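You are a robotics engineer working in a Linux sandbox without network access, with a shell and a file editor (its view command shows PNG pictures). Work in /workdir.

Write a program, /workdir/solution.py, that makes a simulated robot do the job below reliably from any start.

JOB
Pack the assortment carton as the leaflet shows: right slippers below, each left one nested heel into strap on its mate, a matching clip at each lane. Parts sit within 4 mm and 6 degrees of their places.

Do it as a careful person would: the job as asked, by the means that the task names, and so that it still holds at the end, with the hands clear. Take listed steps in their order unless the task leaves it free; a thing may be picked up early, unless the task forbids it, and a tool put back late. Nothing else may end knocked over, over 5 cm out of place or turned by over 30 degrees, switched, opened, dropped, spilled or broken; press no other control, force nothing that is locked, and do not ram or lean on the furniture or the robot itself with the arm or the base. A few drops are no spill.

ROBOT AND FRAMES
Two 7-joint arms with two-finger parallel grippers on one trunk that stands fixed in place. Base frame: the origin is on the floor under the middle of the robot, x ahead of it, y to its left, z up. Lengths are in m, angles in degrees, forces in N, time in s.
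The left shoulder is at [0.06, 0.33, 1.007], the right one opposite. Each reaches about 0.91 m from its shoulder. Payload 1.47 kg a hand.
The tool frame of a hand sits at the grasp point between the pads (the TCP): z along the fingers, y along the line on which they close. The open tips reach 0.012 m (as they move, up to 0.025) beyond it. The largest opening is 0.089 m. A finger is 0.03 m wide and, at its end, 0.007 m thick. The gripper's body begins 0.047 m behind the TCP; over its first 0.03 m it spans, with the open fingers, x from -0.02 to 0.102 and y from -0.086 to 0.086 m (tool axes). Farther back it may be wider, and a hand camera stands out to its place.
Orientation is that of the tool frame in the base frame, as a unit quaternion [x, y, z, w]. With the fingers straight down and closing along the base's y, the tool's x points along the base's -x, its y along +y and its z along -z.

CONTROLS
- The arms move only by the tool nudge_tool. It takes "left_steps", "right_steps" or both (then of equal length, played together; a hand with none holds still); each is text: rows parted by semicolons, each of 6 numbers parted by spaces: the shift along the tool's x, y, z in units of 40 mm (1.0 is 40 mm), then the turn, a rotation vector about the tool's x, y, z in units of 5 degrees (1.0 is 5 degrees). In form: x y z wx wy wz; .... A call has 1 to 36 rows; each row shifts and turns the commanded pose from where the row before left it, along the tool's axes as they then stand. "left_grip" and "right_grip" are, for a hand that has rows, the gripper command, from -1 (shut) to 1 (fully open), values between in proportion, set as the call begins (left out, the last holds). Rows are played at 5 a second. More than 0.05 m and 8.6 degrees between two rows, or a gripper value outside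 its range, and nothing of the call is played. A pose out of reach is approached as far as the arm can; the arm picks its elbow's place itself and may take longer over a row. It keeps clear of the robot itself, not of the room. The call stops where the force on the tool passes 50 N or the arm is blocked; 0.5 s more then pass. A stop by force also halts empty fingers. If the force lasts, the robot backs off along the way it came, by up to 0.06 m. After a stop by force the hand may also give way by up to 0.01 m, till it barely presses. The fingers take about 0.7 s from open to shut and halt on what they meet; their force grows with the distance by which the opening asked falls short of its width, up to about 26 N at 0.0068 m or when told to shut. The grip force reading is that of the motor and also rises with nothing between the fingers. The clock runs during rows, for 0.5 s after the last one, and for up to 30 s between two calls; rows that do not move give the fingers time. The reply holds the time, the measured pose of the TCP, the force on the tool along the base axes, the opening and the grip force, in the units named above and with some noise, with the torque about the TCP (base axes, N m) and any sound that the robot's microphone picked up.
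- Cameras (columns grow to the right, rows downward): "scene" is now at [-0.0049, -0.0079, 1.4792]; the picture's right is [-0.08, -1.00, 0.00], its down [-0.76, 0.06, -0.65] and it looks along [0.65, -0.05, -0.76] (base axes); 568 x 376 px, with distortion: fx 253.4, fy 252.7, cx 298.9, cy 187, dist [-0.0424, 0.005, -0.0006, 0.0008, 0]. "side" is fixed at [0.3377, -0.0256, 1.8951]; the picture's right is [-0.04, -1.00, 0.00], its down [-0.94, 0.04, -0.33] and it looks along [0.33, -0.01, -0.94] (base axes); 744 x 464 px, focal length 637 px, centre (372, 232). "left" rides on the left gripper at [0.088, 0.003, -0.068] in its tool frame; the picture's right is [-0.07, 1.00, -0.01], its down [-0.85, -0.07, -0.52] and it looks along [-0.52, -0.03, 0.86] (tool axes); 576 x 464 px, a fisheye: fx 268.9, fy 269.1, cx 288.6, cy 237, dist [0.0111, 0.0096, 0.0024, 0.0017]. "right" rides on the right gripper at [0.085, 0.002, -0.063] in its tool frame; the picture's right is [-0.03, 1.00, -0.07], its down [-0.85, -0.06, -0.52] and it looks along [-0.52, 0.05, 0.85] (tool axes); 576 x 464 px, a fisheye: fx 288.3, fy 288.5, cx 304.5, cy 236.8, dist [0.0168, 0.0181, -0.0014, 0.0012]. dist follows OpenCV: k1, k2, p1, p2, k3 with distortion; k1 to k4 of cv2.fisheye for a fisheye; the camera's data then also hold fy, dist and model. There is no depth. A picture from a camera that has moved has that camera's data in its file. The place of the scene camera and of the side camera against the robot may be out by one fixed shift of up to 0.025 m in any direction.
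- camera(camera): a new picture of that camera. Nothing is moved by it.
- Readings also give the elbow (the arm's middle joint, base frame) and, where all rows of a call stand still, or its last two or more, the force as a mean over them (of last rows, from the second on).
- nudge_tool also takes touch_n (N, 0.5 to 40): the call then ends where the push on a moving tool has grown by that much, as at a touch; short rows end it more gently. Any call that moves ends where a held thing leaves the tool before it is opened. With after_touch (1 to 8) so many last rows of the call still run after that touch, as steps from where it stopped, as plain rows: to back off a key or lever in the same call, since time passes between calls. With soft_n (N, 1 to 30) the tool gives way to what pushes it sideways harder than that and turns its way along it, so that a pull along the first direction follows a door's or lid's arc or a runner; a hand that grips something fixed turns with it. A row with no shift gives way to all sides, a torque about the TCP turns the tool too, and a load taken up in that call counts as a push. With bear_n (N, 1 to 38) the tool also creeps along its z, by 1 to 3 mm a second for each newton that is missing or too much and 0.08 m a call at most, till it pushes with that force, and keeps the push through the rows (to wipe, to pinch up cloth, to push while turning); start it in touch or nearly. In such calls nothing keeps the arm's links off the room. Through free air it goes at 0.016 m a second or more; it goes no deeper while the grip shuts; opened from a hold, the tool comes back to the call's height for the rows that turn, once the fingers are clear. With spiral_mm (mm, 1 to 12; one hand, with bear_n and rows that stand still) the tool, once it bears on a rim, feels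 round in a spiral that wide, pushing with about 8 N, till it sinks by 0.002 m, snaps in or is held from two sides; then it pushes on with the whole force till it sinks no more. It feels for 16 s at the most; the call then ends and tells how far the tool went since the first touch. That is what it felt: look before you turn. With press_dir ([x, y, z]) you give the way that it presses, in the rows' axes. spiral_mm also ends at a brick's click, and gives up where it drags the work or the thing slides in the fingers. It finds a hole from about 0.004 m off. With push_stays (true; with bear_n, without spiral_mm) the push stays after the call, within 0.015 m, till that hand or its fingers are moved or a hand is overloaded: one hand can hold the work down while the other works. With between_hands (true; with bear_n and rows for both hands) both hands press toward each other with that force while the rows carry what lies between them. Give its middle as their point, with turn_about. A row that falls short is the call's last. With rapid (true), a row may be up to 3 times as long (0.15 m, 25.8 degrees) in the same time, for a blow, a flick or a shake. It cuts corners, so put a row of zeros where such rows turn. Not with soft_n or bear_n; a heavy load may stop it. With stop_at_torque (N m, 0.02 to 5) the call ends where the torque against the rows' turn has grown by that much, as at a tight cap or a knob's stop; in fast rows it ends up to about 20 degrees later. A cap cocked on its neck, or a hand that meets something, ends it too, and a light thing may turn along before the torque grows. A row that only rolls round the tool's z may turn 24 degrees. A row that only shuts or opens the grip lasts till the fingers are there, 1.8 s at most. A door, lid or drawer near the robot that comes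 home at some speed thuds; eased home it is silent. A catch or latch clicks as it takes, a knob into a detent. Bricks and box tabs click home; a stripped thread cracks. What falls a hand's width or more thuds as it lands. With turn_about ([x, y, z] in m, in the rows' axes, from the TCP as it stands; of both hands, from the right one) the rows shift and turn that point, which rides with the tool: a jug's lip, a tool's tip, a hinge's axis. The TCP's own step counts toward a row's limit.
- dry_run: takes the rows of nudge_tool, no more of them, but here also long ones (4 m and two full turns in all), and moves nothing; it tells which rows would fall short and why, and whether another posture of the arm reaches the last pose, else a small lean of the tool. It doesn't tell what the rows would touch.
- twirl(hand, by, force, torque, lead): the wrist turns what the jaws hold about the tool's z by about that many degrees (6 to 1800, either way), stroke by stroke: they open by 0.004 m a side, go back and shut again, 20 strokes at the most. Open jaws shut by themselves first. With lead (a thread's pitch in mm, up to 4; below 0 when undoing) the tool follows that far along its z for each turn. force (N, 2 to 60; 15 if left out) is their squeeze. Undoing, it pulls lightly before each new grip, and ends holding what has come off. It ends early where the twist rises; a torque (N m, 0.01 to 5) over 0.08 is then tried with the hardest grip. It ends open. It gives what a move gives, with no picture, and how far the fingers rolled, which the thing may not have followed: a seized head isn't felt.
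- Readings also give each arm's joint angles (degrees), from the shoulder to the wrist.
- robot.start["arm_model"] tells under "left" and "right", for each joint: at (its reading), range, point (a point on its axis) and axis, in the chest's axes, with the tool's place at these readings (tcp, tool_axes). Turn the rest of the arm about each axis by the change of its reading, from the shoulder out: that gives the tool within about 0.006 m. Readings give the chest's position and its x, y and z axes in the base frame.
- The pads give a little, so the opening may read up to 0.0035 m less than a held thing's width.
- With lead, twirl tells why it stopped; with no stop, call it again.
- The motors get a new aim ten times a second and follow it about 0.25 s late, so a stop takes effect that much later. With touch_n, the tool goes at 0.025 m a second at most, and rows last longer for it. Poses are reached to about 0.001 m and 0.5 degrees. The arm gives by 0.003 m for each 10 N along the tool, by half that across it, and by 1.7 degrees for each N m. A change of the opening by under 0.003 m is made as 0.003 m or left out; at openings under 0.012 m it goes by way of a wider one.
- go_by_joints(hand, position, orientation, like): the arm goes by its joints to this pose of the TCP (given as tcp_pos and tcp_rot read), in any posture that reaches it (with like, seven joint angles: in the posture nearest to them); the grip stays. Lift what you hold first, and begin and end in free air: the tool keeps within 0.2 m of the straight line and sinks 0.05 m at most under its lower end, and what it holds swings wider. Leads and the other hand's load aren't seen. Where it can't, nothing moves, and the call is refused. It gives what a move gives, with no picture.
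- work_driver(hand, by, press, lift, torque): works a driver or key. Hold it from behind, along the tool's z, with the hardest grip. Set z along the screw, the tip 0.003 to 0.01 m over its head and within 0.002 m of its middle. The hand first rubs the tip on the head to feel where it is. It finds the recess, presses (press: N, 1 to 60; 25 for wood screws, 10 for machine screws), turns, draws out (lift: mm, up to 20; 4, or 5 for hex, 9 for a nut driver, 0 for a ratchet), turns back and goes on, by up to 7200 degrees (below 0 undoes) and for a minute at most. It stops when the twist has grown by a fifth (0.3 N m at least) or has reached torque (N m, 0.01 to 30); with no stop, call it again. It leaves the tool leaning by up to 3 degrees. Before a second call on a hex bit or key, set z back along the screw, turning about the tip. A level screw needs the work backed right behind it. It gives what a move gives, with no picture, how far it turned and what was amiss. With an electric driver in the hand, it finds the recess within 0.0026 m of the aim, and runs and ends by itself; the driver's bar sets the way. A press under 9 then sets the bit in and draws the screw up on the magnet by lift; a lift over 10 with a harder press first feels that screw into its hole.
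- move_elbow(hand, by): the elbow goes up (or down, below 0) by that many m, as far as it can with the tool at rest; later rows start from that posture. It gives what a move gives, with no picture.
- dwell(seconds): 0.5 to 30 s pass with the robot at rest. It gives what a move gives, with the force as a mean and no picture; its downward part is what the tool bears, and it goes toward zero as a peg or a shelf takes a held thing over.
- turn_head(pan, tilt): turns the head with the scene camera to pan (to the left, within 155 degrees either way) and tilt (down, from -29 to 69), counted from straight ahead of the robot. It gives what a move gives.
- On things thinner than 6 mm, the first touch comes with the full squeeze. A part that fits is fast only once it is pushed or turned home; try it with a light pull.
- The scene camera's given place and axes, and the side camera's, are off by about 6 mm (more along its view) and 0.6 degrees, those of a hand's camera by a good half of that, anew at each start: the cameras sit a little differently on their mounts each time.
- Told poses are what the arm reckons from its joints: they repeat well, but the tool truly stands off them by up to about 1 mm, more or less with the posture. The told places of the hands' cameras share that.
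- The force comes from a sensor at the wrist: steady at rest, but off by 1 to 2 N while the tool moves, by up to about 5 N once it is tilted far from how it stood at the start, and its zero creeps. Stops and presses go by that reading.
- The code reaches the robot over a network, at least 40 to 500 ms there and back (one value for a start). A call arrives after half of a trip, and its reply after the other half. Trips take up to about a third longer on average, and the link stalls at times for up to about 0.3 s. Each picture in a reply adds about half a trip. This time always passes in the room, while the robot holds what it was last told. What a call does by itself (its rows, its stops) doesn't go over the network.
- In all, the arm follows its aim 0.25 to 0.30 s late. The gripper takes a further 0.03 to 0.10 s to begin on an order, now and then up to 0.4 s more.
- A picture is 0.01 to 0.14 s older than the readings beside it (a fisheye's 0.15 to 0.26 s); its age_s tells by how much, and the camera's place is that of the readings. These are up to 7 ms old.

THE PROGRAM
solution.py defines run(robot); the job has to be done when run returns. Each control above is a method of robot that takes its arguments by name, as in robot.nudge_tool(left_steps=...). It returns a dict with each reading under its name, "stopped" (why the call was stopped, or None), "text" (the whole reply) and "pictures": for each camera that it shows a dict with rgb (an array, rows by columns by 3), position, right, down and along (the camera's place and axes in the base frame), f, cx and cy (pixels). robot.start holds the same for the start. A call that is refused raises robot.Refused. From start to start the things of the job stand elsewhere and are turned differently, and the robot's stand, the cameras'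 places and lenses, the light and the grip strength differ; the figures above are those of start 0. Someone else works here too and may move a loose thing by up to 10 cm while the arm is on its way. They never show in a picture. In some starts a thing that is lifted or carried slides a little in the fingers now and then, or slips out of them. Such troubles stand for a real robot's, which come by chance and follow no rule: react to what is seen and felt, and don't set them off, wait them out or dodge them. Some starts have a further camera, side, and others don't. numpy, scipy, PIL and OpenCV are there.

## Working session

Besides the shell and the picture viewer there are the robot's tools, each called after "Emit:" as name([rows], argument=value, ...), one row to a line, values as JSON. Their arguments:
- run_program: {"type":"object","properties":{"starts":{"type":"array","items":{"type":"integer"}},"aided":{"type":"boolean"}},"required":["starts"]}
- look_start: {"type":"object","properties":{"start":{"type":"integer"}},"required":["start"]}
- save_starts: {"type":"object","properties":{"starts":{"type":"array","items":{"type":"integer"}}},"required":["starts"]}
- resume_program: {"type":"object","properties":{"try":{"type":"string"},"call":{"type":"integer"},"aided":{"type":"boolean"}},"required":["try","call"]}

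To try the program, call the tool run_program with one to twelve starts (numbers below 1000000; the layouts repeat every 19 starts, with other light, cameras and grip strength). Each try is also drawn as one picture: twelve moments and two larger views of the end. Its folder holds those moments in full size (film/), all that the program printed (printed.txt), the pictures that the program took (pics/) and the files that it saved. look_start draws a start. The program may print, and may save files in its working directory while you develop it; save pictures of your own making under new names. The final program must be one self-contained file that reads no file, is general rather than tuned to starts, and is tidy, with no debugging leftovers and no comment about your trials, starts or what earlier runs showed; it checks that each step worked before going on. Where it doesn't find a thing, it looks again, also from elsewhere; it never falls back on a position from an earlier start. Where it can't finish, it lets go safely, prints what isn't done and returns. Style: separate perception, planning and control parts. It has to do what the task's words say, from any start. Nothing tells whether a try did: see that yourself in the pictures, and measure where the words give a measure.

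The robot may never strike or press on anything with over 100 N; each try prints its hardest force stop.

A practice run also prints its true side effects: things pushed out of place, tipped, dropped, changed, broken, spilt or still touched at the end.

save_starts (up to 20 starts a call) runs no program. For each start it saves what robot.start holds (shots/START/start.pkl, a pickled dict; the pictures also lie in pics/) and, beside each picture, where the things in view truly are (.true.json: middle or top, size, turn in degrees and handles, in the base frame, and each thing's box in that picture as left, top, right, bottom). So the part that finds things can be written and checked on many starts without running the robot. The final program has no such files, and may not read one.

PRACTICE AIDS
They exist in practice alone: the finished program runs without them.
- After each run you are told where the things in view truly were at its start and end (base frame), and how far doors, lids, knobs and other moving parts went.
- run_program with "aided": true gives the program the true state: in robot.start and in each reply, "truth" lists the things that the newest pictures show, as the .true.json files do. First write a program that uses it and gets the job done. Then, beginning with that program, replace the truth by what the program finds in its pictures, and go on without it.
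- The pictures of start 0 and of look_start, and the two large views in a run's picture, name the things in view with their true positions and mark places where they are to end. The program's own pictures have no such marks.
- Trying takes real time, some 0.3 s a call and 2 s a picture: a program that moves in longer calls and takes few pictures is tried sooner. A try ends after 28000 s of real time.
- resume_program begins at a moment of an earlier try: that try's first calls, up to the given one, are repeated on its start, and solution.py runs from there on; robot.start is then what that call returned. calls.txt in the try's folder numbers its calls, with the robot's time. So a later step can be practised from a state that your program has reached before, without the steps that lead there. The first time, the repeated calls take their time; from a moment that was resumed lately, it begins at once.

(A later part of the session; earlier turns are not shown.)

```bash
cd /workdir && wc -l src/*.py && cat build && cat resume && cat sm && cat gr && cat lg
```

```text
  137 src/10_geometry.py
  160 src/15_shapes.py
   58 src/20_view.py
  167 src/25_fit.py
  227 src/30_find.py
  247 src/40_plan.py
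  126 src/60_arm.py
  436 src/70_job.py
 1558 total
#!/bin/bash
# ./build dev | final
cd /workdir
if [ "$1" = final ]; then cat src/*.py | grep -v '#dev$' > solution.py; else cat src/*.py dev/spy.py $2 > solution.py; fi
python -m py_compile solution.py && wc -l solution.py
#!/bin/bash
# ./resume runs/013_start17 172 [extra.py]  -> solution.py that goes on from that snapshot (extra may redefine test(P))
cd /workdir
python - "$1" "$2" > /tmp/res.py <<'PY'
import pickle, sys, base64
S = pickle.load(open(sys.argv[1] + '/state.pkl', 'rb'))['snaps']; n = int(sys.argv[2])
k = max(k for k in S if k <= n)
print('import base64\nSNAP = pickle.loads(base64.b64decode(%r)); STATE["n"] = %d' % (base64.b64encode(pickle.dumps(S[k])), n))
PY
./build dev "/tmp/res.py dev/thaw.py $3"
#!/usr/bin/env python
"""short summary of the latest batch (or of batch N)"""
import glob, sys, re
ds = sorted(glob.glob('/workdir/runs/*')); n = sys.argv[1] if len(sys.argv) > 1 else ds[-1].split('/')[-1][:3]
for d in sorted((d for d in ds if d.split('/')[-1].startswith(n.zfill(3))), key=lambda d: int(d.split('start')[1])):
    print('##', d.split('/')[-1]); step = ''; last = ''
    try: L = open(d + '/log.txt').read().split('\n')
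    except Exception: continue
    bad = []
    for l in L:
        l = ' '.join(l.split())
        if '==' in l: step = l.split('== ')[1].replace(' of lane ', '').replace(' slipper', '')
        m = re.search(r'assumed T\[([^\]]*)\] y(\S+) t(\d+)', l)
        slid = m and (max(abs(float(v)) for v in m[1].split()) > 3 or int(m[3]) > 5 or abs(float(m[2])) > 4)
        if 'BAD' in l: bad.append(l[:-4])
        elif slid: print(' ', l.split('|')[0], ' '.join(l.split()[1:5]), l[l.index('assumed') + 8:][:90])
        elif any(k in l for k in ('TROUBLE', 'STOP', 'VERDICT', 'EXTRA', 'Error', 'NOTE', 'TEXT', 'MISS', 'recover')):
            t = re.sub(r'stopped in row \d+ \(\w+ hand\): ', '', l.split(' ', 1)[1]).replace('the held thing left the tool; the comm', 'left tool ')[:90]
            if t != last: print(' ', l.split('|')[0], step, t)
            last = t
    if bad: print('   BAD', '; '.join(bad[:4]), '(%d)' % len(bad))
#!/usr/bin/env python
"""one line per carry"""
import glob, sys, re
for d in sorted(glob.glob('/workdir/runs/%s*' % sys.argv[1])):
    print('##', d.split('/')[-1]); cur = None; out = []
    for l in open(d + '/log.txt').read().split('\n'):
        l = ' '.join(l.split()); w = l.split()
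        if len(w) < 2 or '|' not in w[0]: continue
        n, t = w[0].split('|')
        if w[1] == '==': step = ''.join(x[:1] if len(x) > 5 else x for x in w[2:] if x not in ('of', 'lane', 'slipper'))
        if w[1] == 'carry': cur = [n, step, w[2][0], w[3][:4], 'l' + w[5], 'g' + w[7]]; out.append(cur); t0 = int(t)
        if cur is None: continue
        if w[1] == 'grip': cur.append(w[2]); t0 = int(t)
        if w[1] == 'STOP' and 'left the' in l: cur.append('LT+%d:%s' % (int(t) - t0, re.search(r' (w[\d.]+) ', l)[1]))
        if w[1] == 'load': cur.append('+%d %s %s' % (int(t) - t0, w[3], l[l.index('assumed') + 8:l.index(' seen')]))
        if w[1] == 'TROUBLE': cur.append('!' + ' '.join(w[3:6]))
    for c in out:
        s = ' '.join(c)
        if len(sys.argv) < 3 or re.search(sys.argv[2], s): print(s)
#!/bin/bash
d=$(ls -d /workdir/runs/*_start${1:-*} | tail -1); cut -c1-${2:-170} $d/log.txt | sed 's/  */ /g'
```

```bash
cd /workdir && cat src/10_geometry.py src/15_shapes.py src/20_view.py
```

```text
"""Packs the assortment carton: end pieces, dividers, right slippers, left slippers, clips.

Lengths are in mm and angles in degrees; only View and Arm deal in the robot's metres.
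The parts' measures are those of a set of scale 1. The set's true scale is taken from the carton.
"""
import collections
import copy
import functools
import itertools

import cv2
import numpy as np
from scipy.interpolate import CubicSpline
from scipy.optimize import linear_sum_assignment
from scipy.spatial.transform import Rotation

# ======================================================================================================
# Geometry
# ======================================================================================================

X, Y, Z = np.eye(3)


def vec(*values):
    return np.array(values, float)


def unit(v):
    return v / (np.linalg.norm(v, axis=-1, keepdims=True) + 1e-12)


def wrap(angle, period=360):
    return (angle + period / 2) % period - period / 2


def sin(angle):
    return np.sin(np.radians(angle))


def cos(angle):
    return np.cos(np.radians(angle))


def bearing(v):
    return np.degrees(np.arctan2(v[1], v[0]))


def turn(rotation_vector):
    return cv2.Rodrigues(np.radians(rotation_vector))[0]


def angle_of(R):
    return np.degrees(np.arccos(np.clip((np.trace(R) - 1) / 2, -1, 1)))


class Pose:
    """A rigid frame. `a @ b` chains two frames, `a(points)` maps points out of the frame."""

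    def __init__(self, p=(0, 0, 0), R=None, yaw=0):
        self.p = np.array(p, float)
        self.R = turn(Z * yaw) if R is None else R

    def __matmul__(self, other):
        return Pose(self(other.p), self.R @ other.R)

    def __call__(self, points):
        return np.asarray(points, float) @ self.R.T + self.p

    @property
    def inverse(self):
        return Pose(-self.p @ self.R, self.R.T)

    @property
    def yaw(self):
        return bearing(self.R[:, 0])

    @property
    def tilt(self):
        return np.degrees(np.arccos(np.clip(self.R[2, 2], -1, 1)))

    def shifted(self, by):
        return Pose(self.p + by, self.R)

    def turned(self, rotation_vector, about=None):
        R, about = turn(rotation_vector), self.p if about is None else about
        return Pose(about + R @ (self.p - about), R @ self.R)


class Box:
    def __init__(self, pose, low, high):
        self.pose, self.low, self.high = pose, vec(*low), vec(*high)

    def distance(self, points):
        """Signed distance of each point: below zero inside the box."""
        local = self.pose.inverse(points)
        out = np.maximum(self.low - local, local - self.high)
        return np.linalg.norm(np.maximum(out, 0), axis=-1) + np.minimum(out.max(-1), 0)

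    def hides(self, eye, points, margin):
        """Whether the box, grown by the margin, stands between the eye and each point."""
        inward = self.pose.inverse
        origin = inward(eye)
        ray = inward(points) - origin + 1e-9
        a, b = (self.low - margin - origin) / ray, (self.high + margin - origin) / ray
        return np.maximum(np.minimum(a, b).max(-1), 0) < np.minimum(np.maximum(a, b).min(-1), 1)


def hand_rotation(heading, lean=(0, 0)):
    """The hand with its camera side toward `heading`, the fingers leaning off the vertical toward (x, y)."""
    return turn(vec(lean[1], -lean[0], 0)) @ turn(Z * heading) @ np.diag([1.0, -1.0, -1.0])


def heading_and_lean(R):
    lean = unit(R[:2, 2]) * np.degrees(np.arccos(np.clip(-R[2, 2], -1, 1)))
    return bearing(turn(vec(-lean[1], lean[0], 0)) @ R[:, 0]), lean


def finger_reach(opening):
    """How far the fingertips stand beyond the TCP at this opening."""
    return np.sqrt(55.0 ** 2 - (opening / 2 - 9) ** 2) - 30.07


def at_tips(point, R, opening):
    """The TCP pose that puts the middle between the fingertips on the point."""
    return Pose(point - R[:, 2] * finger_reach(opening), R)


class Trouble(Exception):
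    """A step did not go as planned."""


class Missing(Trouble):
    """A part has gone astray, and is likely near one of the spots."""

    def __init__(self, message, *spots):
        super().__init__(message)
        self.spots = spots


# ======================================================================================================
# The parts
# ======================================================================================================

CARTON_SIZE, WALL, FLOOR = vec(280.1, 297.6, 68.5), 3.3, 4.0
END_PIECE_SIZE, GROOVE = vec(290.0, 15.3, 46.0), 9.3
DIVIDER_SIZE = vec(260.0, 3.0, 57.0)
SLIPPER_SIZE, FOOTBED = vec(61.0, 154.0, 46.0), 14.0
CLIP_SIZE = vec(32.0, 10.0, 25.0)
LANE_PITCH = 73.4
RACK_FLOOR = 5.0
NEST = 21.0  # a nested slipper's underside, on the rim of its mate's sole

# A right slipper with its toe toward +y: the sole's outline, its wall as (inset, height at the heel, height at
# the toe), and the strap's arches at the rear, in the middle and at the front.
SOLE = ((0.1, -77.4), (16.6, -72.2), (24.7, -54.4), (26.0, -25.2), (29.4, 4.7), (29.9, 34.9),
        (24.0, 58.2), (11.0, 71.8), (-3.1, 75.3), (-18.2, 70.5), (-27.9, 55.6), (-30.3, 29.7),
        (-27.6, 0.2), (-23.7, -28.0), (-24.7, -54.5), (-16.7, -72.5))
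SOLE_WALL = ((4.8, 0.4, 2.4), (0.2, 2.9, 4.1), (0.0, 14.1, 11.5), (0.5, 17.2, 15.3))
STRAP = (((-27.3, -3.8, 18.2), (-25.0, 2.9, 34.7), (-14.2, 4.7, 43.6), (-0.1, 5.5, 45.5),
          (13.6, 4.9, 43.1), (24.1, 3.6, 34.4), (28.1, -4.3, 18.6)),
         ((-29.6, 30.0, 17.0), (-25.4, 29.8, 27.6), (-13.6, 29.6, 34.8), (-0.1, 29.8, 37.5),
          (12.7, 29.4, 33.5), (24.0, 30.0, 27.3), (29.0, 30.0, 16.8)),
         ((-26.5, 57.8, 15.9), (-22.3, 55.5, 23.3), (-11.9, 53.9, 27.3), (0.0, 52.6, 28.0),
          (11.0, 51.7, 26.6), (21.5, 50.8, 22.5), (25.9, 51.0, 16.2)))


def dotted(line, spacing=3.0):
    """Evenly spaced points along a polyline, with its direction at each."""
    line = np.asarray(line, float)
    steps = np.diff(line, axis=0)
    length = np.r_[0, np.cumsum(np.linalg.norm(steps, axis=1))]
    count = max(1, int(length[-1] / spacing))
    at = (np.arange(count) + 0.5) * length[-1] / count
    index = np.searchsorted(length, at) - 1
    directions = unit(steps[index])
    return line[index] + directions * (at - length[index])[:, None], directions


def closed(loop):
    return np.concatenate([loop, loop[:1]])


def corners(size):
    return np.array(list(itertools.product((-0.5, 0.5), (-0.5, 0.5), (0, 1)))) * size


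def top_loop(size):
    """The top face's edge, anticlockwise."""
    return closed(vec((-0.5, -0.5, 1), (0.5, -0.5, 1), (0.5, 0.5, 1), (-0.5, 0.5, 1)) * size)


class Shape:
    """The edges by which a thing is seen. Its origin is the middle of its underside.

    plan: level loops that are searched for. If `lit`, they bound a top face that is lighter than what is beside it.
    solids: convex point sets whose joint silhouette shows. creases: (line, direction from which it shows).
    """

    def __init__(self, size, plan, lit=False, solids=(), creases=(), period=180, spacing=3.0):
        self.size, self.lit, self.solids, self.period, self.spacing = size, lit, solids, period, spacing
        self.plan = [np.concatenate(part) for part in zip(*(dotted(loop, spacing) for loop in plan))]
        self.creases = [dotted(line, spacing) + (facing,) for line, facing in creases]

    def edges(self, eye):
        """Points, directions and `lit` marks of the edges that show from the eye."""
        found = [self.plan] if self.lit and eye[2] > self.size[2] else []
        lit_count = sum(len(points) for points, _ in found)
        for points, directions, facing in self.creases:
            shown = (eye - points) @ facing > 0
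            found.append((points[shown], directions[shown]))
        forward = unit(Z * self.size[2] / 2 - eye)
        across = np.linalg.svd(forward[None])[2][1:]

        def flat(points):
            return ((points - eye) @ across.T / ((points - eye) @ forward)[:, None]).astype(np.float32)

        rims = [closed(solid[cv2.convexHull(flat(solid), returnPoints=False)[:, 0]]) for solid in self.solids]
        for rim in rims:
            points, directions = dotted(rim, self.spacing)
            shown = points[:, 2] < self.size[2] + (-2 if lit_count else 2)
            for other in (flat(r) for r in rims if r is not rim):
                inward = unit(np.diff(other, axis=0))[:, ::-1] * (-1, 1)
                shown &= ((flat(points)[:, None] - other[:-1]) * inward).sum(-1).min(1) < 0
            found.append((points[shown], directions[shown]))
        points, directions = (np.concatenate(part) for part in zip(*found))
        return points, directions, np.arange(len(points)) < lit_count


def end_piece_shape():
    """Its three grooves face -y."""
    loop, (_, thickness, height) = top_loop(END_PIECE_SIZE), END_PIECE_SIZE
    notches = [(k * LANE_PITCH + dx * GROOVE, dy * GROOVE - thickness / 2, height)
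               for k in (-1, 0, 1) for dx, dy in ((-0.5, 0), (-0.5, 1), (0.5, 1), (0.5, 0))]
    return Shape(END_PIECE_SIZE, [np.r_[loop[:1], notches, loop[1:]]], True, [corners(END_PIECE_SIZE)], period=360)


def slipper_shape(mirror):
    curve = CubicSpline(np.arange(len(SOLE) + 1), closed(vec(*SOLE)), bc_type='periodic')
    at = np.arange(0, len(SOLE), 0.25)
    outline, inward = curve(at), unit(curve(at, 1))[:, ::-1] * (-1, 1)
    flip = vec(mirror, 1, 1)
    rings = [np.c_[outline + inward * inset, np.interp(outline[:, 1], (-77, 77), heights)] * flip
             for inset, *heights in SOLE_WALL]
    rear, middle, front = (CubicSpline(np.arange(7), arch)(np.linspace(0, 6, 19)) * flip for arch in STRAP)
    creases = [(rear[3:-3], vec(0, 1, 0.2)), (rear[3:-3] * (0.92, 1, 0.94), vec(0, -1, -0.2)),
               (front[3:-3], vec(0, -1, 0.2)), (front[3:-3] * (0.94, 1, 0.92), vec(0, 1, -0.2))]
    return Shape(SLIPPER_SIZE, [closed(rings[2])], False, [np.concatenate(rings), np.r_[rear, middle, front]],
                 creases, period=360)


def plain_block(size):
    return Shape(size, [top_loop(size)], False, [corners(size)], [(top_loop(size), Z)], spacing=1.5)


CARTON = Shape(CARTON_SIZE, [top_loop(CARTON_SIZE), top_loop(CARTON_SIZE - 2 * WALL * (X + Y))[::-1]], True,
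               spacing=6.0)
END_PIECE = end_piece_shape()
DIVIDER = Shape(DIVIDER_SIZE, [top_loop(DIVIDER_SIZE)], True, [corners(DIVIDER_SIZE)])
SLIPPERS = RIGHT_SLIPPER, LEFT_SLIPPER = slipper_shape(1), slipper_shape(-1)
CLIP = plain_block(CLIP_SIZE)


class Thing:
    """A shape at a pose, with how well it matched the pictures (0 to 1)."""

    def __init__(self, shape, pose, scale, match=0.0):
        self.shape, self.pose, self.scale, self.match = shape, pose, scale, match
        self.lane = None

    def at(self, *point):
        """A point given in the measures of a set of scale 1."""
        return self.pose(vec(*point) * self.scale)

    @property
    def middle(self):
        return self.at(0, 0, self.shape.size[2] / 2)

    def moved(self, pose):
        thing = copy.copy(self)
        thing.pose = pose
        return thing

    def box(self, low=None, high=None):
        if low is None:
            low, high = corners(self.shape.size)[[0, -1]]
        return Box(self.pose, vec(*low) * self.scale, vec(*high) * self.scale)

    def boxes(self):
        """The room that it takes up."""
        if self.shape is CARTON:
            x, y, z = corners(CARTON_SIZE)[-1]
            return [self.box((-x, -y, 0), (WALL - x, y, z)), self.box((x - WALL, -y, 0), (x, y, z)),
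                    self.box((-x, -y, 0), (x, WALL - y, z)), self.box((-x, y - WALL, 0), (x, y, z))]
        if self.shape in SLIPPERS:
            return [self.box((-27, -75, 0), (27, 75, 17)), self.box((-29, 0, 0), (29, 55, 30)),
                    self.box((-21, 4, 0), (21, 32, 45))]
        return [self.box()]


# ======================================================================================================
# Perception
# ======================================================================================================

SEEN = 0.45                     # the least match at which a thing counts as seen
PRINT_SHIFT = vec(-0.03, 0.04)  # the tint of a thing against that of its print on the leaflet's warm paper


class View:
    """One picture of a hand's fisheye camera, with the pose and opening of the hand that took it."""

    def __init__(self, picture, hand, opening):
        axes = np.array([picture['right'], picture['down'], picture['along']], float).T
        self.told = Pose(1000 * vec(*picture['position']), Rotation.from_matrix(axes).as_matrix())
        self.pose, self.hand, self.opening = self.told, hand, opening
        self.cast = np.zeros(2)
        self.focal = vec(picture['f'], picture['fy'])
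        self.centre = vec(picture['cx'], picture['cy']) - 0.5
        self.lens = np.r_[picture['dist'][3::-1], 1.0]
        self.image = cv2.GaussianBlur(np.asarray(picture['rgb'], np.float32), (0, 0), 0.6)

    def corrected(self, mount_error):
        view = copy.copy(self)
        view.pose = self.told @ mount_error
        return view

    def project(self, points):
        q = (points - self.pose.p) @ self.pose.R
        radius = np.hypot(q[..., 0], q[..., 1]) + 1e-9
        angle = np.arctan2(radius, q[..., 2])
        return q[..., :2] * (angle * np.polyval(self.lens, angle ** 2) / radius)[..., None] * self.focal + self.centre

    def sample(self, pixels, how=cv2.INTER_LINEAR):
        grid = pixels.astype(np.float32).reshape(-1, pixels.shape[-2], 2)
        return cv2.remap(self.image, grid, None, how, borderMode=cv2.BORDER_REPLICATE).reshape(*pixels.shape[:-1], 3)

    def shows(self, points, screens=()):
        """Whether each point is in the picture, hidden neither by the hand nor by one of the boxes."""
        pixels = self.project(points)
        size = vec(*self.image.shape[1::-1])
        seen = np.all((pixels > 6) & (pixels < size - 7), -1) & (np.linalg.norm(pixels - size / 2, axis=-1) < 300)
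        for box in hand_boxes(self.hand, self.opening) + list(screens):
            seen &= ~box.hides(self.pose.p, points, 1.0)
        return seen


def hand_boxes(hand, opening):
    """Fingers, knuckles, links and palm of a hand."""
    tip, inner = finger_reach(opening), opening / 2
    boxes = [Box(hand, (-32, -54, -130), (32, 54, -45))]
    for side in (Pose(), Pose(yaw=180)):
        boxes += [Box(hand @ side, (-15, inner, tip - 42), (15, inner + 7, tip)),
                  Box(hand @ side, (-8, inner, tip - 42), (8, inner + 13, tip - 5)),
                  Box(hand @ side, (-17, inner, tip - 54), (17, inner + 19, tip - 36)),
                  Box(hand @ side, (-17, 0, -50), (17, inner + 46, tip - 50))]
    return boxes
```

```bash
cd /workdir && cat src/25_fit.py src/30_find.py
```

```text
def freedom(shift=(0, 0, 0), turns=(0, 0, 0), percent=0, mount_shift=0, mount_turn=0):
    """The spreads of what a fit may change, along the thing's axes. The last is the blur that widens light faces."""
    return np.r_[shift, turns, percent, [mount_shift] * 3, [mount_turn] * 3, 0.2]


ON_LEVEL = freedom((20, 20, 0.1), (0, 0, 10))
ANY_POSE = freedom((20, 20, 10), (10, 10, 10))
HELD_BY_STRAP = freedom((3, 3, 3), (3, 0.1, 3))
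HELD_BY_FACES = freedom((3, 0.3, 1), (0, 0.3, 0.3))
ANY_SIZE = freedom((20, 20, 20), (0, 0, 10), 5)
WITH_MOUNT = freedom((20, 20, 20), (0, 0, 10), 5, 4, 0.6)
MOUNT_ONLY = freedom(mount_shift=4, mount_turn=0.6)


def nearest_edges(view, points, directions, lit, reach):
    """Looks across each projected edge point for the best edge within `reach` pixels.

    Returns the normals in the picture, the edges' offsets along them and the edges' strengths (0 to 1).
    """
    pixels = view.project(points)
    along = unit(view.project(points + directions) - pixels)
    normals = along[:, ::-1] * (1, -1)
    offsets = np.arange(-reach - 1, reach + 1.1, 0.5)
    lines = pixels[:, None] + offsets[:, None] * normals[:, None]
    colours = view.sample(np.stack([lines + k * along[:, None] for k in (-1, 0, 1)]), cv2.INTER_CUBIC).mean(0)
    change = colours[:, 2:] - colours[:, :-2]
    hue_change = change - change.mean(-1, keepdims=True)
    slope = np.where(lit[:, None], change @ vec(1.6, 0.6, -0.8), np.linalg.norm(change + 1.5 * hue_change, axis=-1))
    slope /= 1 + colours.mean((1, 2))[:, None] / 100
    before, here, after, offsets = slope[:, :-2], slope[:, 1:-1], slope[:, 2:], offsets[2:-2]
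    peaks = np.where((here > before) & (here >= after), np.maximum(here, 0), 0)
    best = np.arange(len(points)), np.argmax(peaks * np.exp(-0.7 * (offsets / reach) ** 2), axis=1)
    fraction = (before[best] - after[best]) / np.minimum(before[best] - 2 * here[best] + after[best], -1e-6)
    return normals, offsets[best[1]] + 0.25 * np.clip(fraction, -1, 1), peaks[best] ** 2 / (peaks[best] ** 2 + 16)


def edge_evidence(thing, view, screens, reach):
    points, directions, lit = thing.shape.edges(thing.pose.inverse(view.pose.p) / thing.scale)
    placed = thing.pose(points * thing.scale)
    seen = view.shows(placed, screens)
    if seen.sum() < 5:
        return None
    placed, directions, lit = placed[seen], directions[seen] @ thing.pose.R.T, lit[seen]
    return (placed, lit) + nearest_edges(view, placed, directions, lit, reach)


def match_of(thing, views, screens=()):
    """The share of the thing's visible edges that the pictures confirm."""
    votes = [np.zeros(10)]
    for view in views:
        evidence = edge_evidence(thing, view, screens, 3)
        if evidence:
            points, _, _, offsets, strengths = evidence
            tolerance = np.hypot(0.6, 0.5 * view.focal[0] / np.linalg.norm(points - view.pose.p, axis=1))
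            votes.append(strengths * np.exp(-0.5 * (offsets / tolerance) ** 2))
    return np.concatenate(votes).mean()


def fit(thing, views, spread, screens=(), reaches=(6, 4, 3, 2, 2)):
    """Moves the thing until its edges lie on those of the pictures.

    Returns the thing and the views; these have changed if the spread lets the camera's mount change.
    """
    free = np.flatnonzero(spread)
    total = np.zeros(len(free))
    thing, views = copy.copy(thing), [copy.copy(view) for view in views]
    for reach in reaches:
        rows, errors, weights = [], [], []
        pivot, axes = thing.middle, thing.pose.R
        for view in views:
            evidence = edge_evidence(thing, view, screens, reach)
            if not evidence:
                continue
            points, lit, normals, offsets, strengths = evidence
            gain = ((view.project(points + 0.1 * np.eye(3)[:, None]) - view.project(points)) * normals).sum(-1).T * 10
            rows.append(np.c_[gain @ axes, np.radians(np.cross(points - pivot, gain)) @ axes,
                              ((points - pivot) * gain).sum(1) / 100, -gain @ view.pose.R,
                              -np.radians(np.cross(points - view.pose.p, gain)) @ view.pose.R, lit][:, free])
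            errors.append(offsets)
            weights.append(strengths)
        if not rows:
            break
        rows, errors, weights = np.concatenate(rows), np.concatenate(errors), np.concatenate(weights)
        step = np.zeros(len(free))
        for width in reach * vec(0.8, 0.5, 0.3, 0.2, 0.2):
            weighted = rows.T * weights / (1 + ((errors - rows @ step) / width) ** 2) ** 2
            step = np.linalg.solve(weighted @ rows + np.diag(spread[free] ** -2.0),
                                   weighted @ errors - total / spread[free] ** 2)
        total[:-1] += step[:-1]
        change = np.zeros(len(spread))
        change[free] = step
        thing.pose = thing.pose.shifted((thing.pose.p - pivot) * change[6] / 100)
        thing.pose = thing.pose.turned(axes @ change[3:6], pivot).shifted(axes @ change[:3])
        thing.scale *= 1 + change[6] / 100
        for view in views:
            view.pose = view.pose @ Pose(change[7:10], turn(change[10:13]))
    thing.match = match_of(thing, views, screens)
    return thing, views


class Chart:
    """A level grid over a stretch of the table, on which the pictures' edges are laid over each other."""

    def __init__(self, views, low, high, height, cell):
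        self.low, self.cell, self.height = vec(*low), cell, height
        x, y = np.meshgrid(*(np.arange(a, b, cell) for a, b in zip(low, high)), indexing='ij')
        points = np.stack([x, y, np.full_like(x, height)], -1)
        edges, count = 0, 0.3
        for view in views:
            seen = cv2.resize(view.shows(points[::4, ::4]).astype(np.float32), x.shape[::-1])[..., None] > 0.99
            picture = cv2.GaussianBlur(view.sample(view.project(points)), (0, 0), 0.6)
            gain = 1 / (1 + picture.mean(-1, keepdims=True) / 100)
            gx, gy = (g * gain for g in np.gradient(picture + 1.5 * (picture - picture.mean(-1, keepdims=True)),
                                                    axis=(0, 1)))
            energy = (gx ** 2 + gy ** 2).sum(-1, keepdims=True) + 80
            light = np.stack([gx[..., 0], gy[..., 0]], -1)
            edges = edges + seen * np.dstack([np.dstack([(gx ** 2 - gy ** 2).sum(-1), 2 * (gx * gy).sum(-1)]) / energy,
                                              light / np.sqrt((light ** 2).sum(-1, keepdims=True) + 30)])
            count = count + seen
        self.edges = (edges / count).astype(np.float32)

    def search(self, shape, scale, count, blur, yaws=None):
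        """The places where the shape's plan fits best."""
        points, directions = shape.plan
        radius = np.linalg.norm(points[:, :2], axis=1).max() * scale
        if yaws is None:
            yaws = np.arange(0, shape.period, min(10, np.degrees(1.6 * max(blur, self.cell) / radius)))
        layers = cv2.split(cv2.GaussianBlur(self.edges, (0, 0), blur / self.cell))[2 * shape.lit:][:2]
        half = int(radius / self.cell) + 2
        best, best_yaw = np.full(layers[0].shape, -1, np.float32), np.zeros(layers[0].shape)
        for yaw in yaws:
            R = turn(Z * yaw)
            cells, (dx, dy, _) = (points @ R.T)[:, :2] * scale / self.cell + half, R @ directions.T
            score = 0
            for layer, weights in zip(layers, (-dy, dx) if shape.lit else (dy ** 2 - dx ** 2, -2 * dx * dy)):
                kernel = np.zeros((2 * half + 1,) * 2, np.float32)
                for corner in itertools.product((0, 1), repeat=2):
                    near = cells.astype(int) + corner
                    np.add.at(kernel, tuple(near.T), weights * (1 - abs(near - cells)).prod(1) / len(points))
                score = score + cv2.filter2D(layer, -1, kernel, borderType=cv2.BORDER_CONSTANT)
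            best_yaw[score > best] = yaw
            best = np.maximum(best, score)
        peaks = np.argwhere((best == cv2.dilate(best, np.ones((7, 7)))) & (best > 0.05))
        peaks = peaks[np.argsort(-best[tuple(peaks.T)])[:count]]
        return [Thing(shape, Pose(np.r_[self.low + peak * self.cell, self.height - points[0, 2] * scale],
                                  yaw=best_yaw[tuple(peak)]), scale, best[tuple(peak)]) for peak in peaks]


def best_of(things):
    return max(things, key=lambda thing: thing.match, default=None)


def find_carton(views):
    """The carton, of unknown size and at an unknown height, and the error in the mount of the views' camera."""
    guesses = []
    for rim in np.arange(770, 845, 8):
        chart = Chart(views, (420, -380), (1000, 330), rim, 3.0)
        for scale in (0.94, 0.97, 1.0, 1.03, 1.06):
            guesses += chart.search(plain_block(CARTON_SIZE), scale, 2, 3.0, np.arange(-16, 17, 2))
    fits = []
    for guess in sorted(guesses, key=lambda thing: -thing.match)[:8]:
        carton, _ = fit(Thing(CARTON, guess.pose, guess.scale), views, ANY_SIZE, reaches=(6, 5))
        fits.append(fit(carton, views, WITH_MOUNT, reaches=(5, 4, 3, 3, 2, 2)))
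    carton, views = max(fits, key=lambda found: found[0].match)
    return carton, views[0].told.inverse @ views[0].pose


def overlap(a, b):
    """Whether two things would stand in each other."""
    core = np.array([a.at(*(t * a.shape.size * (a.shape.size == a.shape.size.max())) + Z * a.shape.size[2] / 4)
                     for t in np.linspace(-0.4, 0.4, 17)])
    return any(box.distance(core).min() < min(a.shape.size) / 4 + 2 for box in b.boxes())


def slid_into_place(thing, views, screens):
    """A long thin thing matches nearly as well when it is off along its length, so all such places are tried."""
    places = [thing.moved(thing.pose @ Pose(X * by)) for by in range(-100, 101, 8)]
    ranked = sorted(places, key=lambda place: -match_of(place, views, screens))
    return best_of(fit(place, views, ON_LEVEL, screens)[0] for place in [thing] + ranked[:2])


def find_things(shapes, views, low, high, floors, scale, others, tries):
    """Things of these shapes that stand upright on one of the floor heights between `low` and `high`, best first."""
    shape, guesses, fits = shapes[0], [], []
    cell = 1.5 if shape is CLIP else 2.0 if shape.lit else 3.0
    margin = shape.size.max() * 0.55
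    screens = [box for thing in others for box in thing.boxes()]
    for floor in floors:
        chart = Chart(views, vec(*low) - margin, vec(*high) + margin, floor + shape.plan[0][0, 2] * scale, cell)
        guesses += chart.search(shape, scale, 12 * tries, cell * 0.8)
    kept = []
    for guess in sorted(guesses, key=lambda thing: -thing.match):
        if len(kept) < tries and not any(overlap(guess, thing) for thing in others + kept):
            kept.append(guess)
    for guess in kept:
        poses = [Pose(np.r_[guess.pose.p[:2], floor], yaw=guess.pose.yaw + yaw)
                 for yaw in range(0, shape.period, 180) for floor in floors]
        thing = best_of(fit(Thing(kind, pose, scale), views, ON_LEVEL, screens)[0] for kind in shapes for pose in poses)
        fits.append(slid_into_place(thing, views, screens) if shape is DIVIDER and thing.match > 0.3 else thing)
    found = []
    for thing in sorted(fits, key=lambda thing: -thing.match):
        if not any(overlap(thing, other) for other in others + found):
            found.append(thing)
    return found


def tint(colours):
    """The median colour without its brightness: the logarithms of red and of blue against green."""
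    logs = np.log(np.reshape(colours, (-1, 3)) + 4)
    return np.median(logs[:, ::2] - logs[:, 1:2], axis=0)


def tints_of(thing, views, screens=()):
    """The tint of the thing's upper side in each view that shows it."""
    height = {CARTON: FLOOR, RIGHT_SLIPPER: FOOTBED, LEFT_SLIPPER: FOOTBED}.get(thing.shape, thing.shape.size[2])
    spots = np.array([thing.at(*(thing.shape.size[:2] * share), height)
                      for share in itertools.product(np.linspace(-0.2, 0.2, 7), repeat=2)])
    shown = [(view, spots[view.shows(spots, screens)]) for view in views]
    return np.array([tint(view.sample(view.project(points))) - view.cast
                     for view, points in shown if len(points) > 15]).reshape(-1, 2)


def read_leaflet(view):
    """Finds the leaflet's picture of the packed carton from above.

    Returns the lanes' tints from left to right and the rays to the picture's corners, or None.
    """
    u, v = np.meshgrid(np.linspace(-1.2, 1.2, 720), np.linspace(-0.9, 0.9, 540))
    rays = np.dstack([u, v, np.ones_like(u)]) @ view.pose.R.T
    picture = view.sample(view.project(view.pose.p + rays))
    light = picture.min(-1)
    best, best_contrast = None, 0.25
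    for share in (0.85, 0.7, 0.55):
        ink = cv2.morphologyEx((light < share * np.percentile(light, 92)).astype(np.uint8), cv2.MORPH_OPEN,
                               np.ones((5, 5)))
        for contour in cv2.findContours(ink, cv2.RETR_LIST, cv2.CHAIN_APPROX_SIMPLE)[0]:
            quad = np.float32([contour[np.argmax(contour[:, 0] @ way), 0]
                               for way in ((-1, -1), (1, -1), (1, 1), (-1, 1))])
            area = cv2.contourArea(quad)
            if area < 1500 or abs(cv2.contourArea(contour) / area - 1) > 0.12:
                continue
            warp = cv2.getPerspectiveTransform(quad, np.float32([(0, 0), (100, 0), (100, 100), (0, 100)]))
            panel = cv2.warpPerspective(picture, warp, (100, 100))
            lanes = np.stack([panel[:, middle - 4:middle + 4] for middle in (13, 38, 62, 87)])
            profile = np.log(lanes.mean((2, 3)) + 4)
            straps = np.maximum(profile[:, 23:31].mean(1), profile[:, 69:77].mean(1))
            contrast = (profile[:, 40:60].mean(1) - straps).min()
            tints = np.array([tint(lane[40:60]) for lane in lanes]) - view.cast
            distinct = min(np.linalg.norm(a - b) for a, b in itertools.combinations(tints, 2)) > 0.08
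            if distinct and contrast > best_contrast:
                best, best_contrast = (tints, unit(rays[tuple(quad.astype(int).T[::-1])])), contrast
    return best


def leaflet_box(eyes, corner_rays):
    """The room that the leaflet takes up, from where its lower right picture is seen to be."""
    across = np.eye(3) - np.einsum('vci,vcj->vcij', corner_rays, corner_rays)
    a, b, c, d = np.linalg.solve(across.sum(0), np.einsum('vcij,vj->ci', across, eyes)[..., None])[..., 0]
    right = unit((b + c - a - d) * (1, 1, 0))
    normal = unit(np.cross(right, a + b - c - d))
    pose = Pose((a + b + c + d) / 4, np.c_[right, np.cross(normal, right), normal])
    return Box(pose, (-390, -75, -12), (68, 270, 2))


def refit(thing, views, spread, screens, shifts):
    """Fits from several starting points, for a thing that may have shifted."""
    starts = [thing.moved(thing.pose.shifted(by)) for by in shifts]
    return best_of(fit(start, views, spread, screens)[0] for start in starts)


def unlevelled(thing, views, screens):
    """The thing with its height and tilt set free, if it matches clearly better so."""
    free, _ = fit(thing, views, ANY_POSE, screens, (10, 8, 6, 4, 3, 2, 2))
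    return free if free.match > thing.match + 0.07 else thing


def around(radius):
    return [vec(0, 0, 0)] + [radius * vec(cos(a), sin(a), 0) for a in range(0, 360, 60)]


class Bench:
    """What is known of the carton, the leaflet and the parts."""

    def __init__(self, carton):
        self.carton, self.scale, self.table = carton, carton.scale, carton.pose.p[2]
        self.parts, self.leaflet, self.lane_tints = [], None, None

    def boxes(self, *but):
        return [box for thing in [self.carton] + self.parts if thing not in but for box in thing.boxes()]

    def local(self, point):
        """The point in the carton's frame, in the measures of a set of scale 1."""
        return self.carton.pose.inverse(point) / self.scale

    def area_of(self, thing):
        """0 in the carton, 1 to its left, -1 to its right."""
        where = self.local(thing.pose.p)[:2]
        return 0 if np.all(abs(where) < CARTON_SIZE[:2] / 2 + 4) else int(np.sign(where[1]))

    def take_leaflet(self, views):
        """Takes the lanes' colours from the leaflet, if two of the views agree on them."""
        reads = [(view.pose.p,) + read for view, read in zip(views, map(read_leaflet, views)) if read]
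        for (eye_a, tints_a, rays_a), (eye_b, tints_b, rays_b) in itertools.combinations(reads, 2):
            if abs(tints_a - tints_b).max() < 0.08:
                self.lane_tints = (tints_a + tints_b) / 2
                self.leaflet = leaflet_box(np.array([eye_a, eye_b]), np.array([rays_a, rays_b]))
                return True
        return False

    def lane_by_colour(self, thing, views, screens):
        """The lane whose colour the thing has, or None. Things are a little paler than their print."""
        tints = tints_of(thing, views, screens)
        if not len(tints):
            return None
        middle = self.lane_tints.mean(0)
        misses = np.linalg.norm(middle + 0.75 * (self.lane_tints - middle) + PRINT_SHIFT - np.median(tints, 0), axis=1)
        return int(np.argmin(misses)) if misses.min() < 0.22 else None

    def take_stock(self, views, area, low, high):
        """Replaces what is known of the parts in an area beside the carton by what the views show."""
        found = [thing for thing in self.parts if self.area_of(thing) != area]
        for shapes, floors, tries in (((END_PIECE,), [0], 4), ((DIVIDER,), [0, RACK_FLOOR], 5), (SLIPPERS, [0], 8),
                                      ((CLIP,), [0], 10)):
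            others = [self.carton] + found
            screens = [box for thing in others for box in thing.boxes()]
            floors = self.table + self.scale * vec(*floors)
            for thing in find_things(shapes, views, low, high, floors, self.scale, others, tries):
                if self.area_of(thing) != area or not self.plausible(thing):
                    continue
                if not thing.shape.lit:
                    thing.lane = self.lane_by_colour(thing, views, screens)
                if thing.shape.lit or thing.lane is not None:
                    found.append(thing)
        self.parts = sorted_out(found)

    def track_carton(self, views, radius=0):
        """Follows the carton, which has some play between its brackets, with all that is in it."""
        inside = [thing for thing in self.parts if self.area_of(thing) == 0]
        shifts = around(radius) if radius else [vec(0, 0, 0)]
        carton = refit(self.carton, views, ON_LEVEL, self.boxes(self.carton), shifts)
        note('carton', '%.2f' % carton.match, carton.pose.p - self.carton.pose.p, '%.2f' % (carton.pose.yaw - self.carton.pose.yaw))  #dev
        if carton.match > SEEN and np.linalg.norm(carton.pose.p - self.carton.pose.p) < 2 * radius + 3:
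            for thing in inside:
                thing.pose = carton.pose @ self.carton.pose.inverse @ thing.pose
            self.carton.pose = carton.pose

    def track(self, part, views, radius=3):
        """Follows a part that should be about where it was. Returns whether it was found there."""
        screens = self.boxes(part)
        found = refit(part, views, ON_LEVEL, screens, around(radius))
        if part.shape is DIVIDER and self.area_of(part):
            found = slid_into_place(found, views, screens)
        if len(views) > 1:
            found = unlevelled(found, views, screens)
        note('track', name(part), '%.2f' % found.match, (found.middle - part.middle) @ part.pose.R, 't%.0f' % found.pose.tilt, versus(found, *views[::-1]))  #dev
        if found.match < SEEN:
            return False
        part.pose, part.match = found.pose, found.match
        return True

    def recover(self, place, views, spot):
        """Searches round the spot for a part of the kind that the place takes. Returns whether one was found."""
        shape, screens, found = place.shape, self.boxes(), []
        floors = [0, RACK_FLOOR] if shape is DIVIDER else [0]
        if np.all(abs(self.local(spot)[:2]) < 220):
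            floors += [FLOOR] + [NEST, 41, FLOOR + DIVIDER_SIZE[2]] * (shape in SLIPPERS)
        for floor in floors:
            for thing in find_things((shape,), views, spot[:2] - 130, spot[:2] + 130, [self.table + floor * self.scale],
                                     self.scale, self.parts, 4):
                thing = unlevelled(thing, views, screens)
                if not shape.lit:
                    thing.lane = self.lane_by_colour(thing, views, screens)
                if place.takes(thing) and self.plausible(thing):
                    found.append(thing)
        note('recover', *['%s %.2f %s t%.0f %s' % (name(t), t.match, t.pose.p.round(), t.pose.tilt, versus(t, *views)) for t in found])  #dev
        self.parts += [best_of(found)] if found else []
        return bool(found)

    def plausible(self, thing):
        """Whether the thing is well seen, and not one of the brackets at the carton's corners."""
        beyond_corner = abs(self.local(thing.pose.p))[:2] - CARTON_SIZE[:2] / 2
        return thing.match > SEEN and not (thing.shape is CLIP and -40 < beyond_corner.min() < beyond_corner.max() < 15)


def sorted_out(things):
    """Keeps the best matches of as many things as a set has."""
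    kept = []
    for thing in sorted(things, key=lambda thing: -thing.match):
        alike = sum(other.shape is thing.shape and other.lane == thing.lane for other in kept)
        if alike < {END_PIECE: 2, DIVIDER: 3}.get(thing.shape, 1):
            kept.append(thing)
    return kept
```

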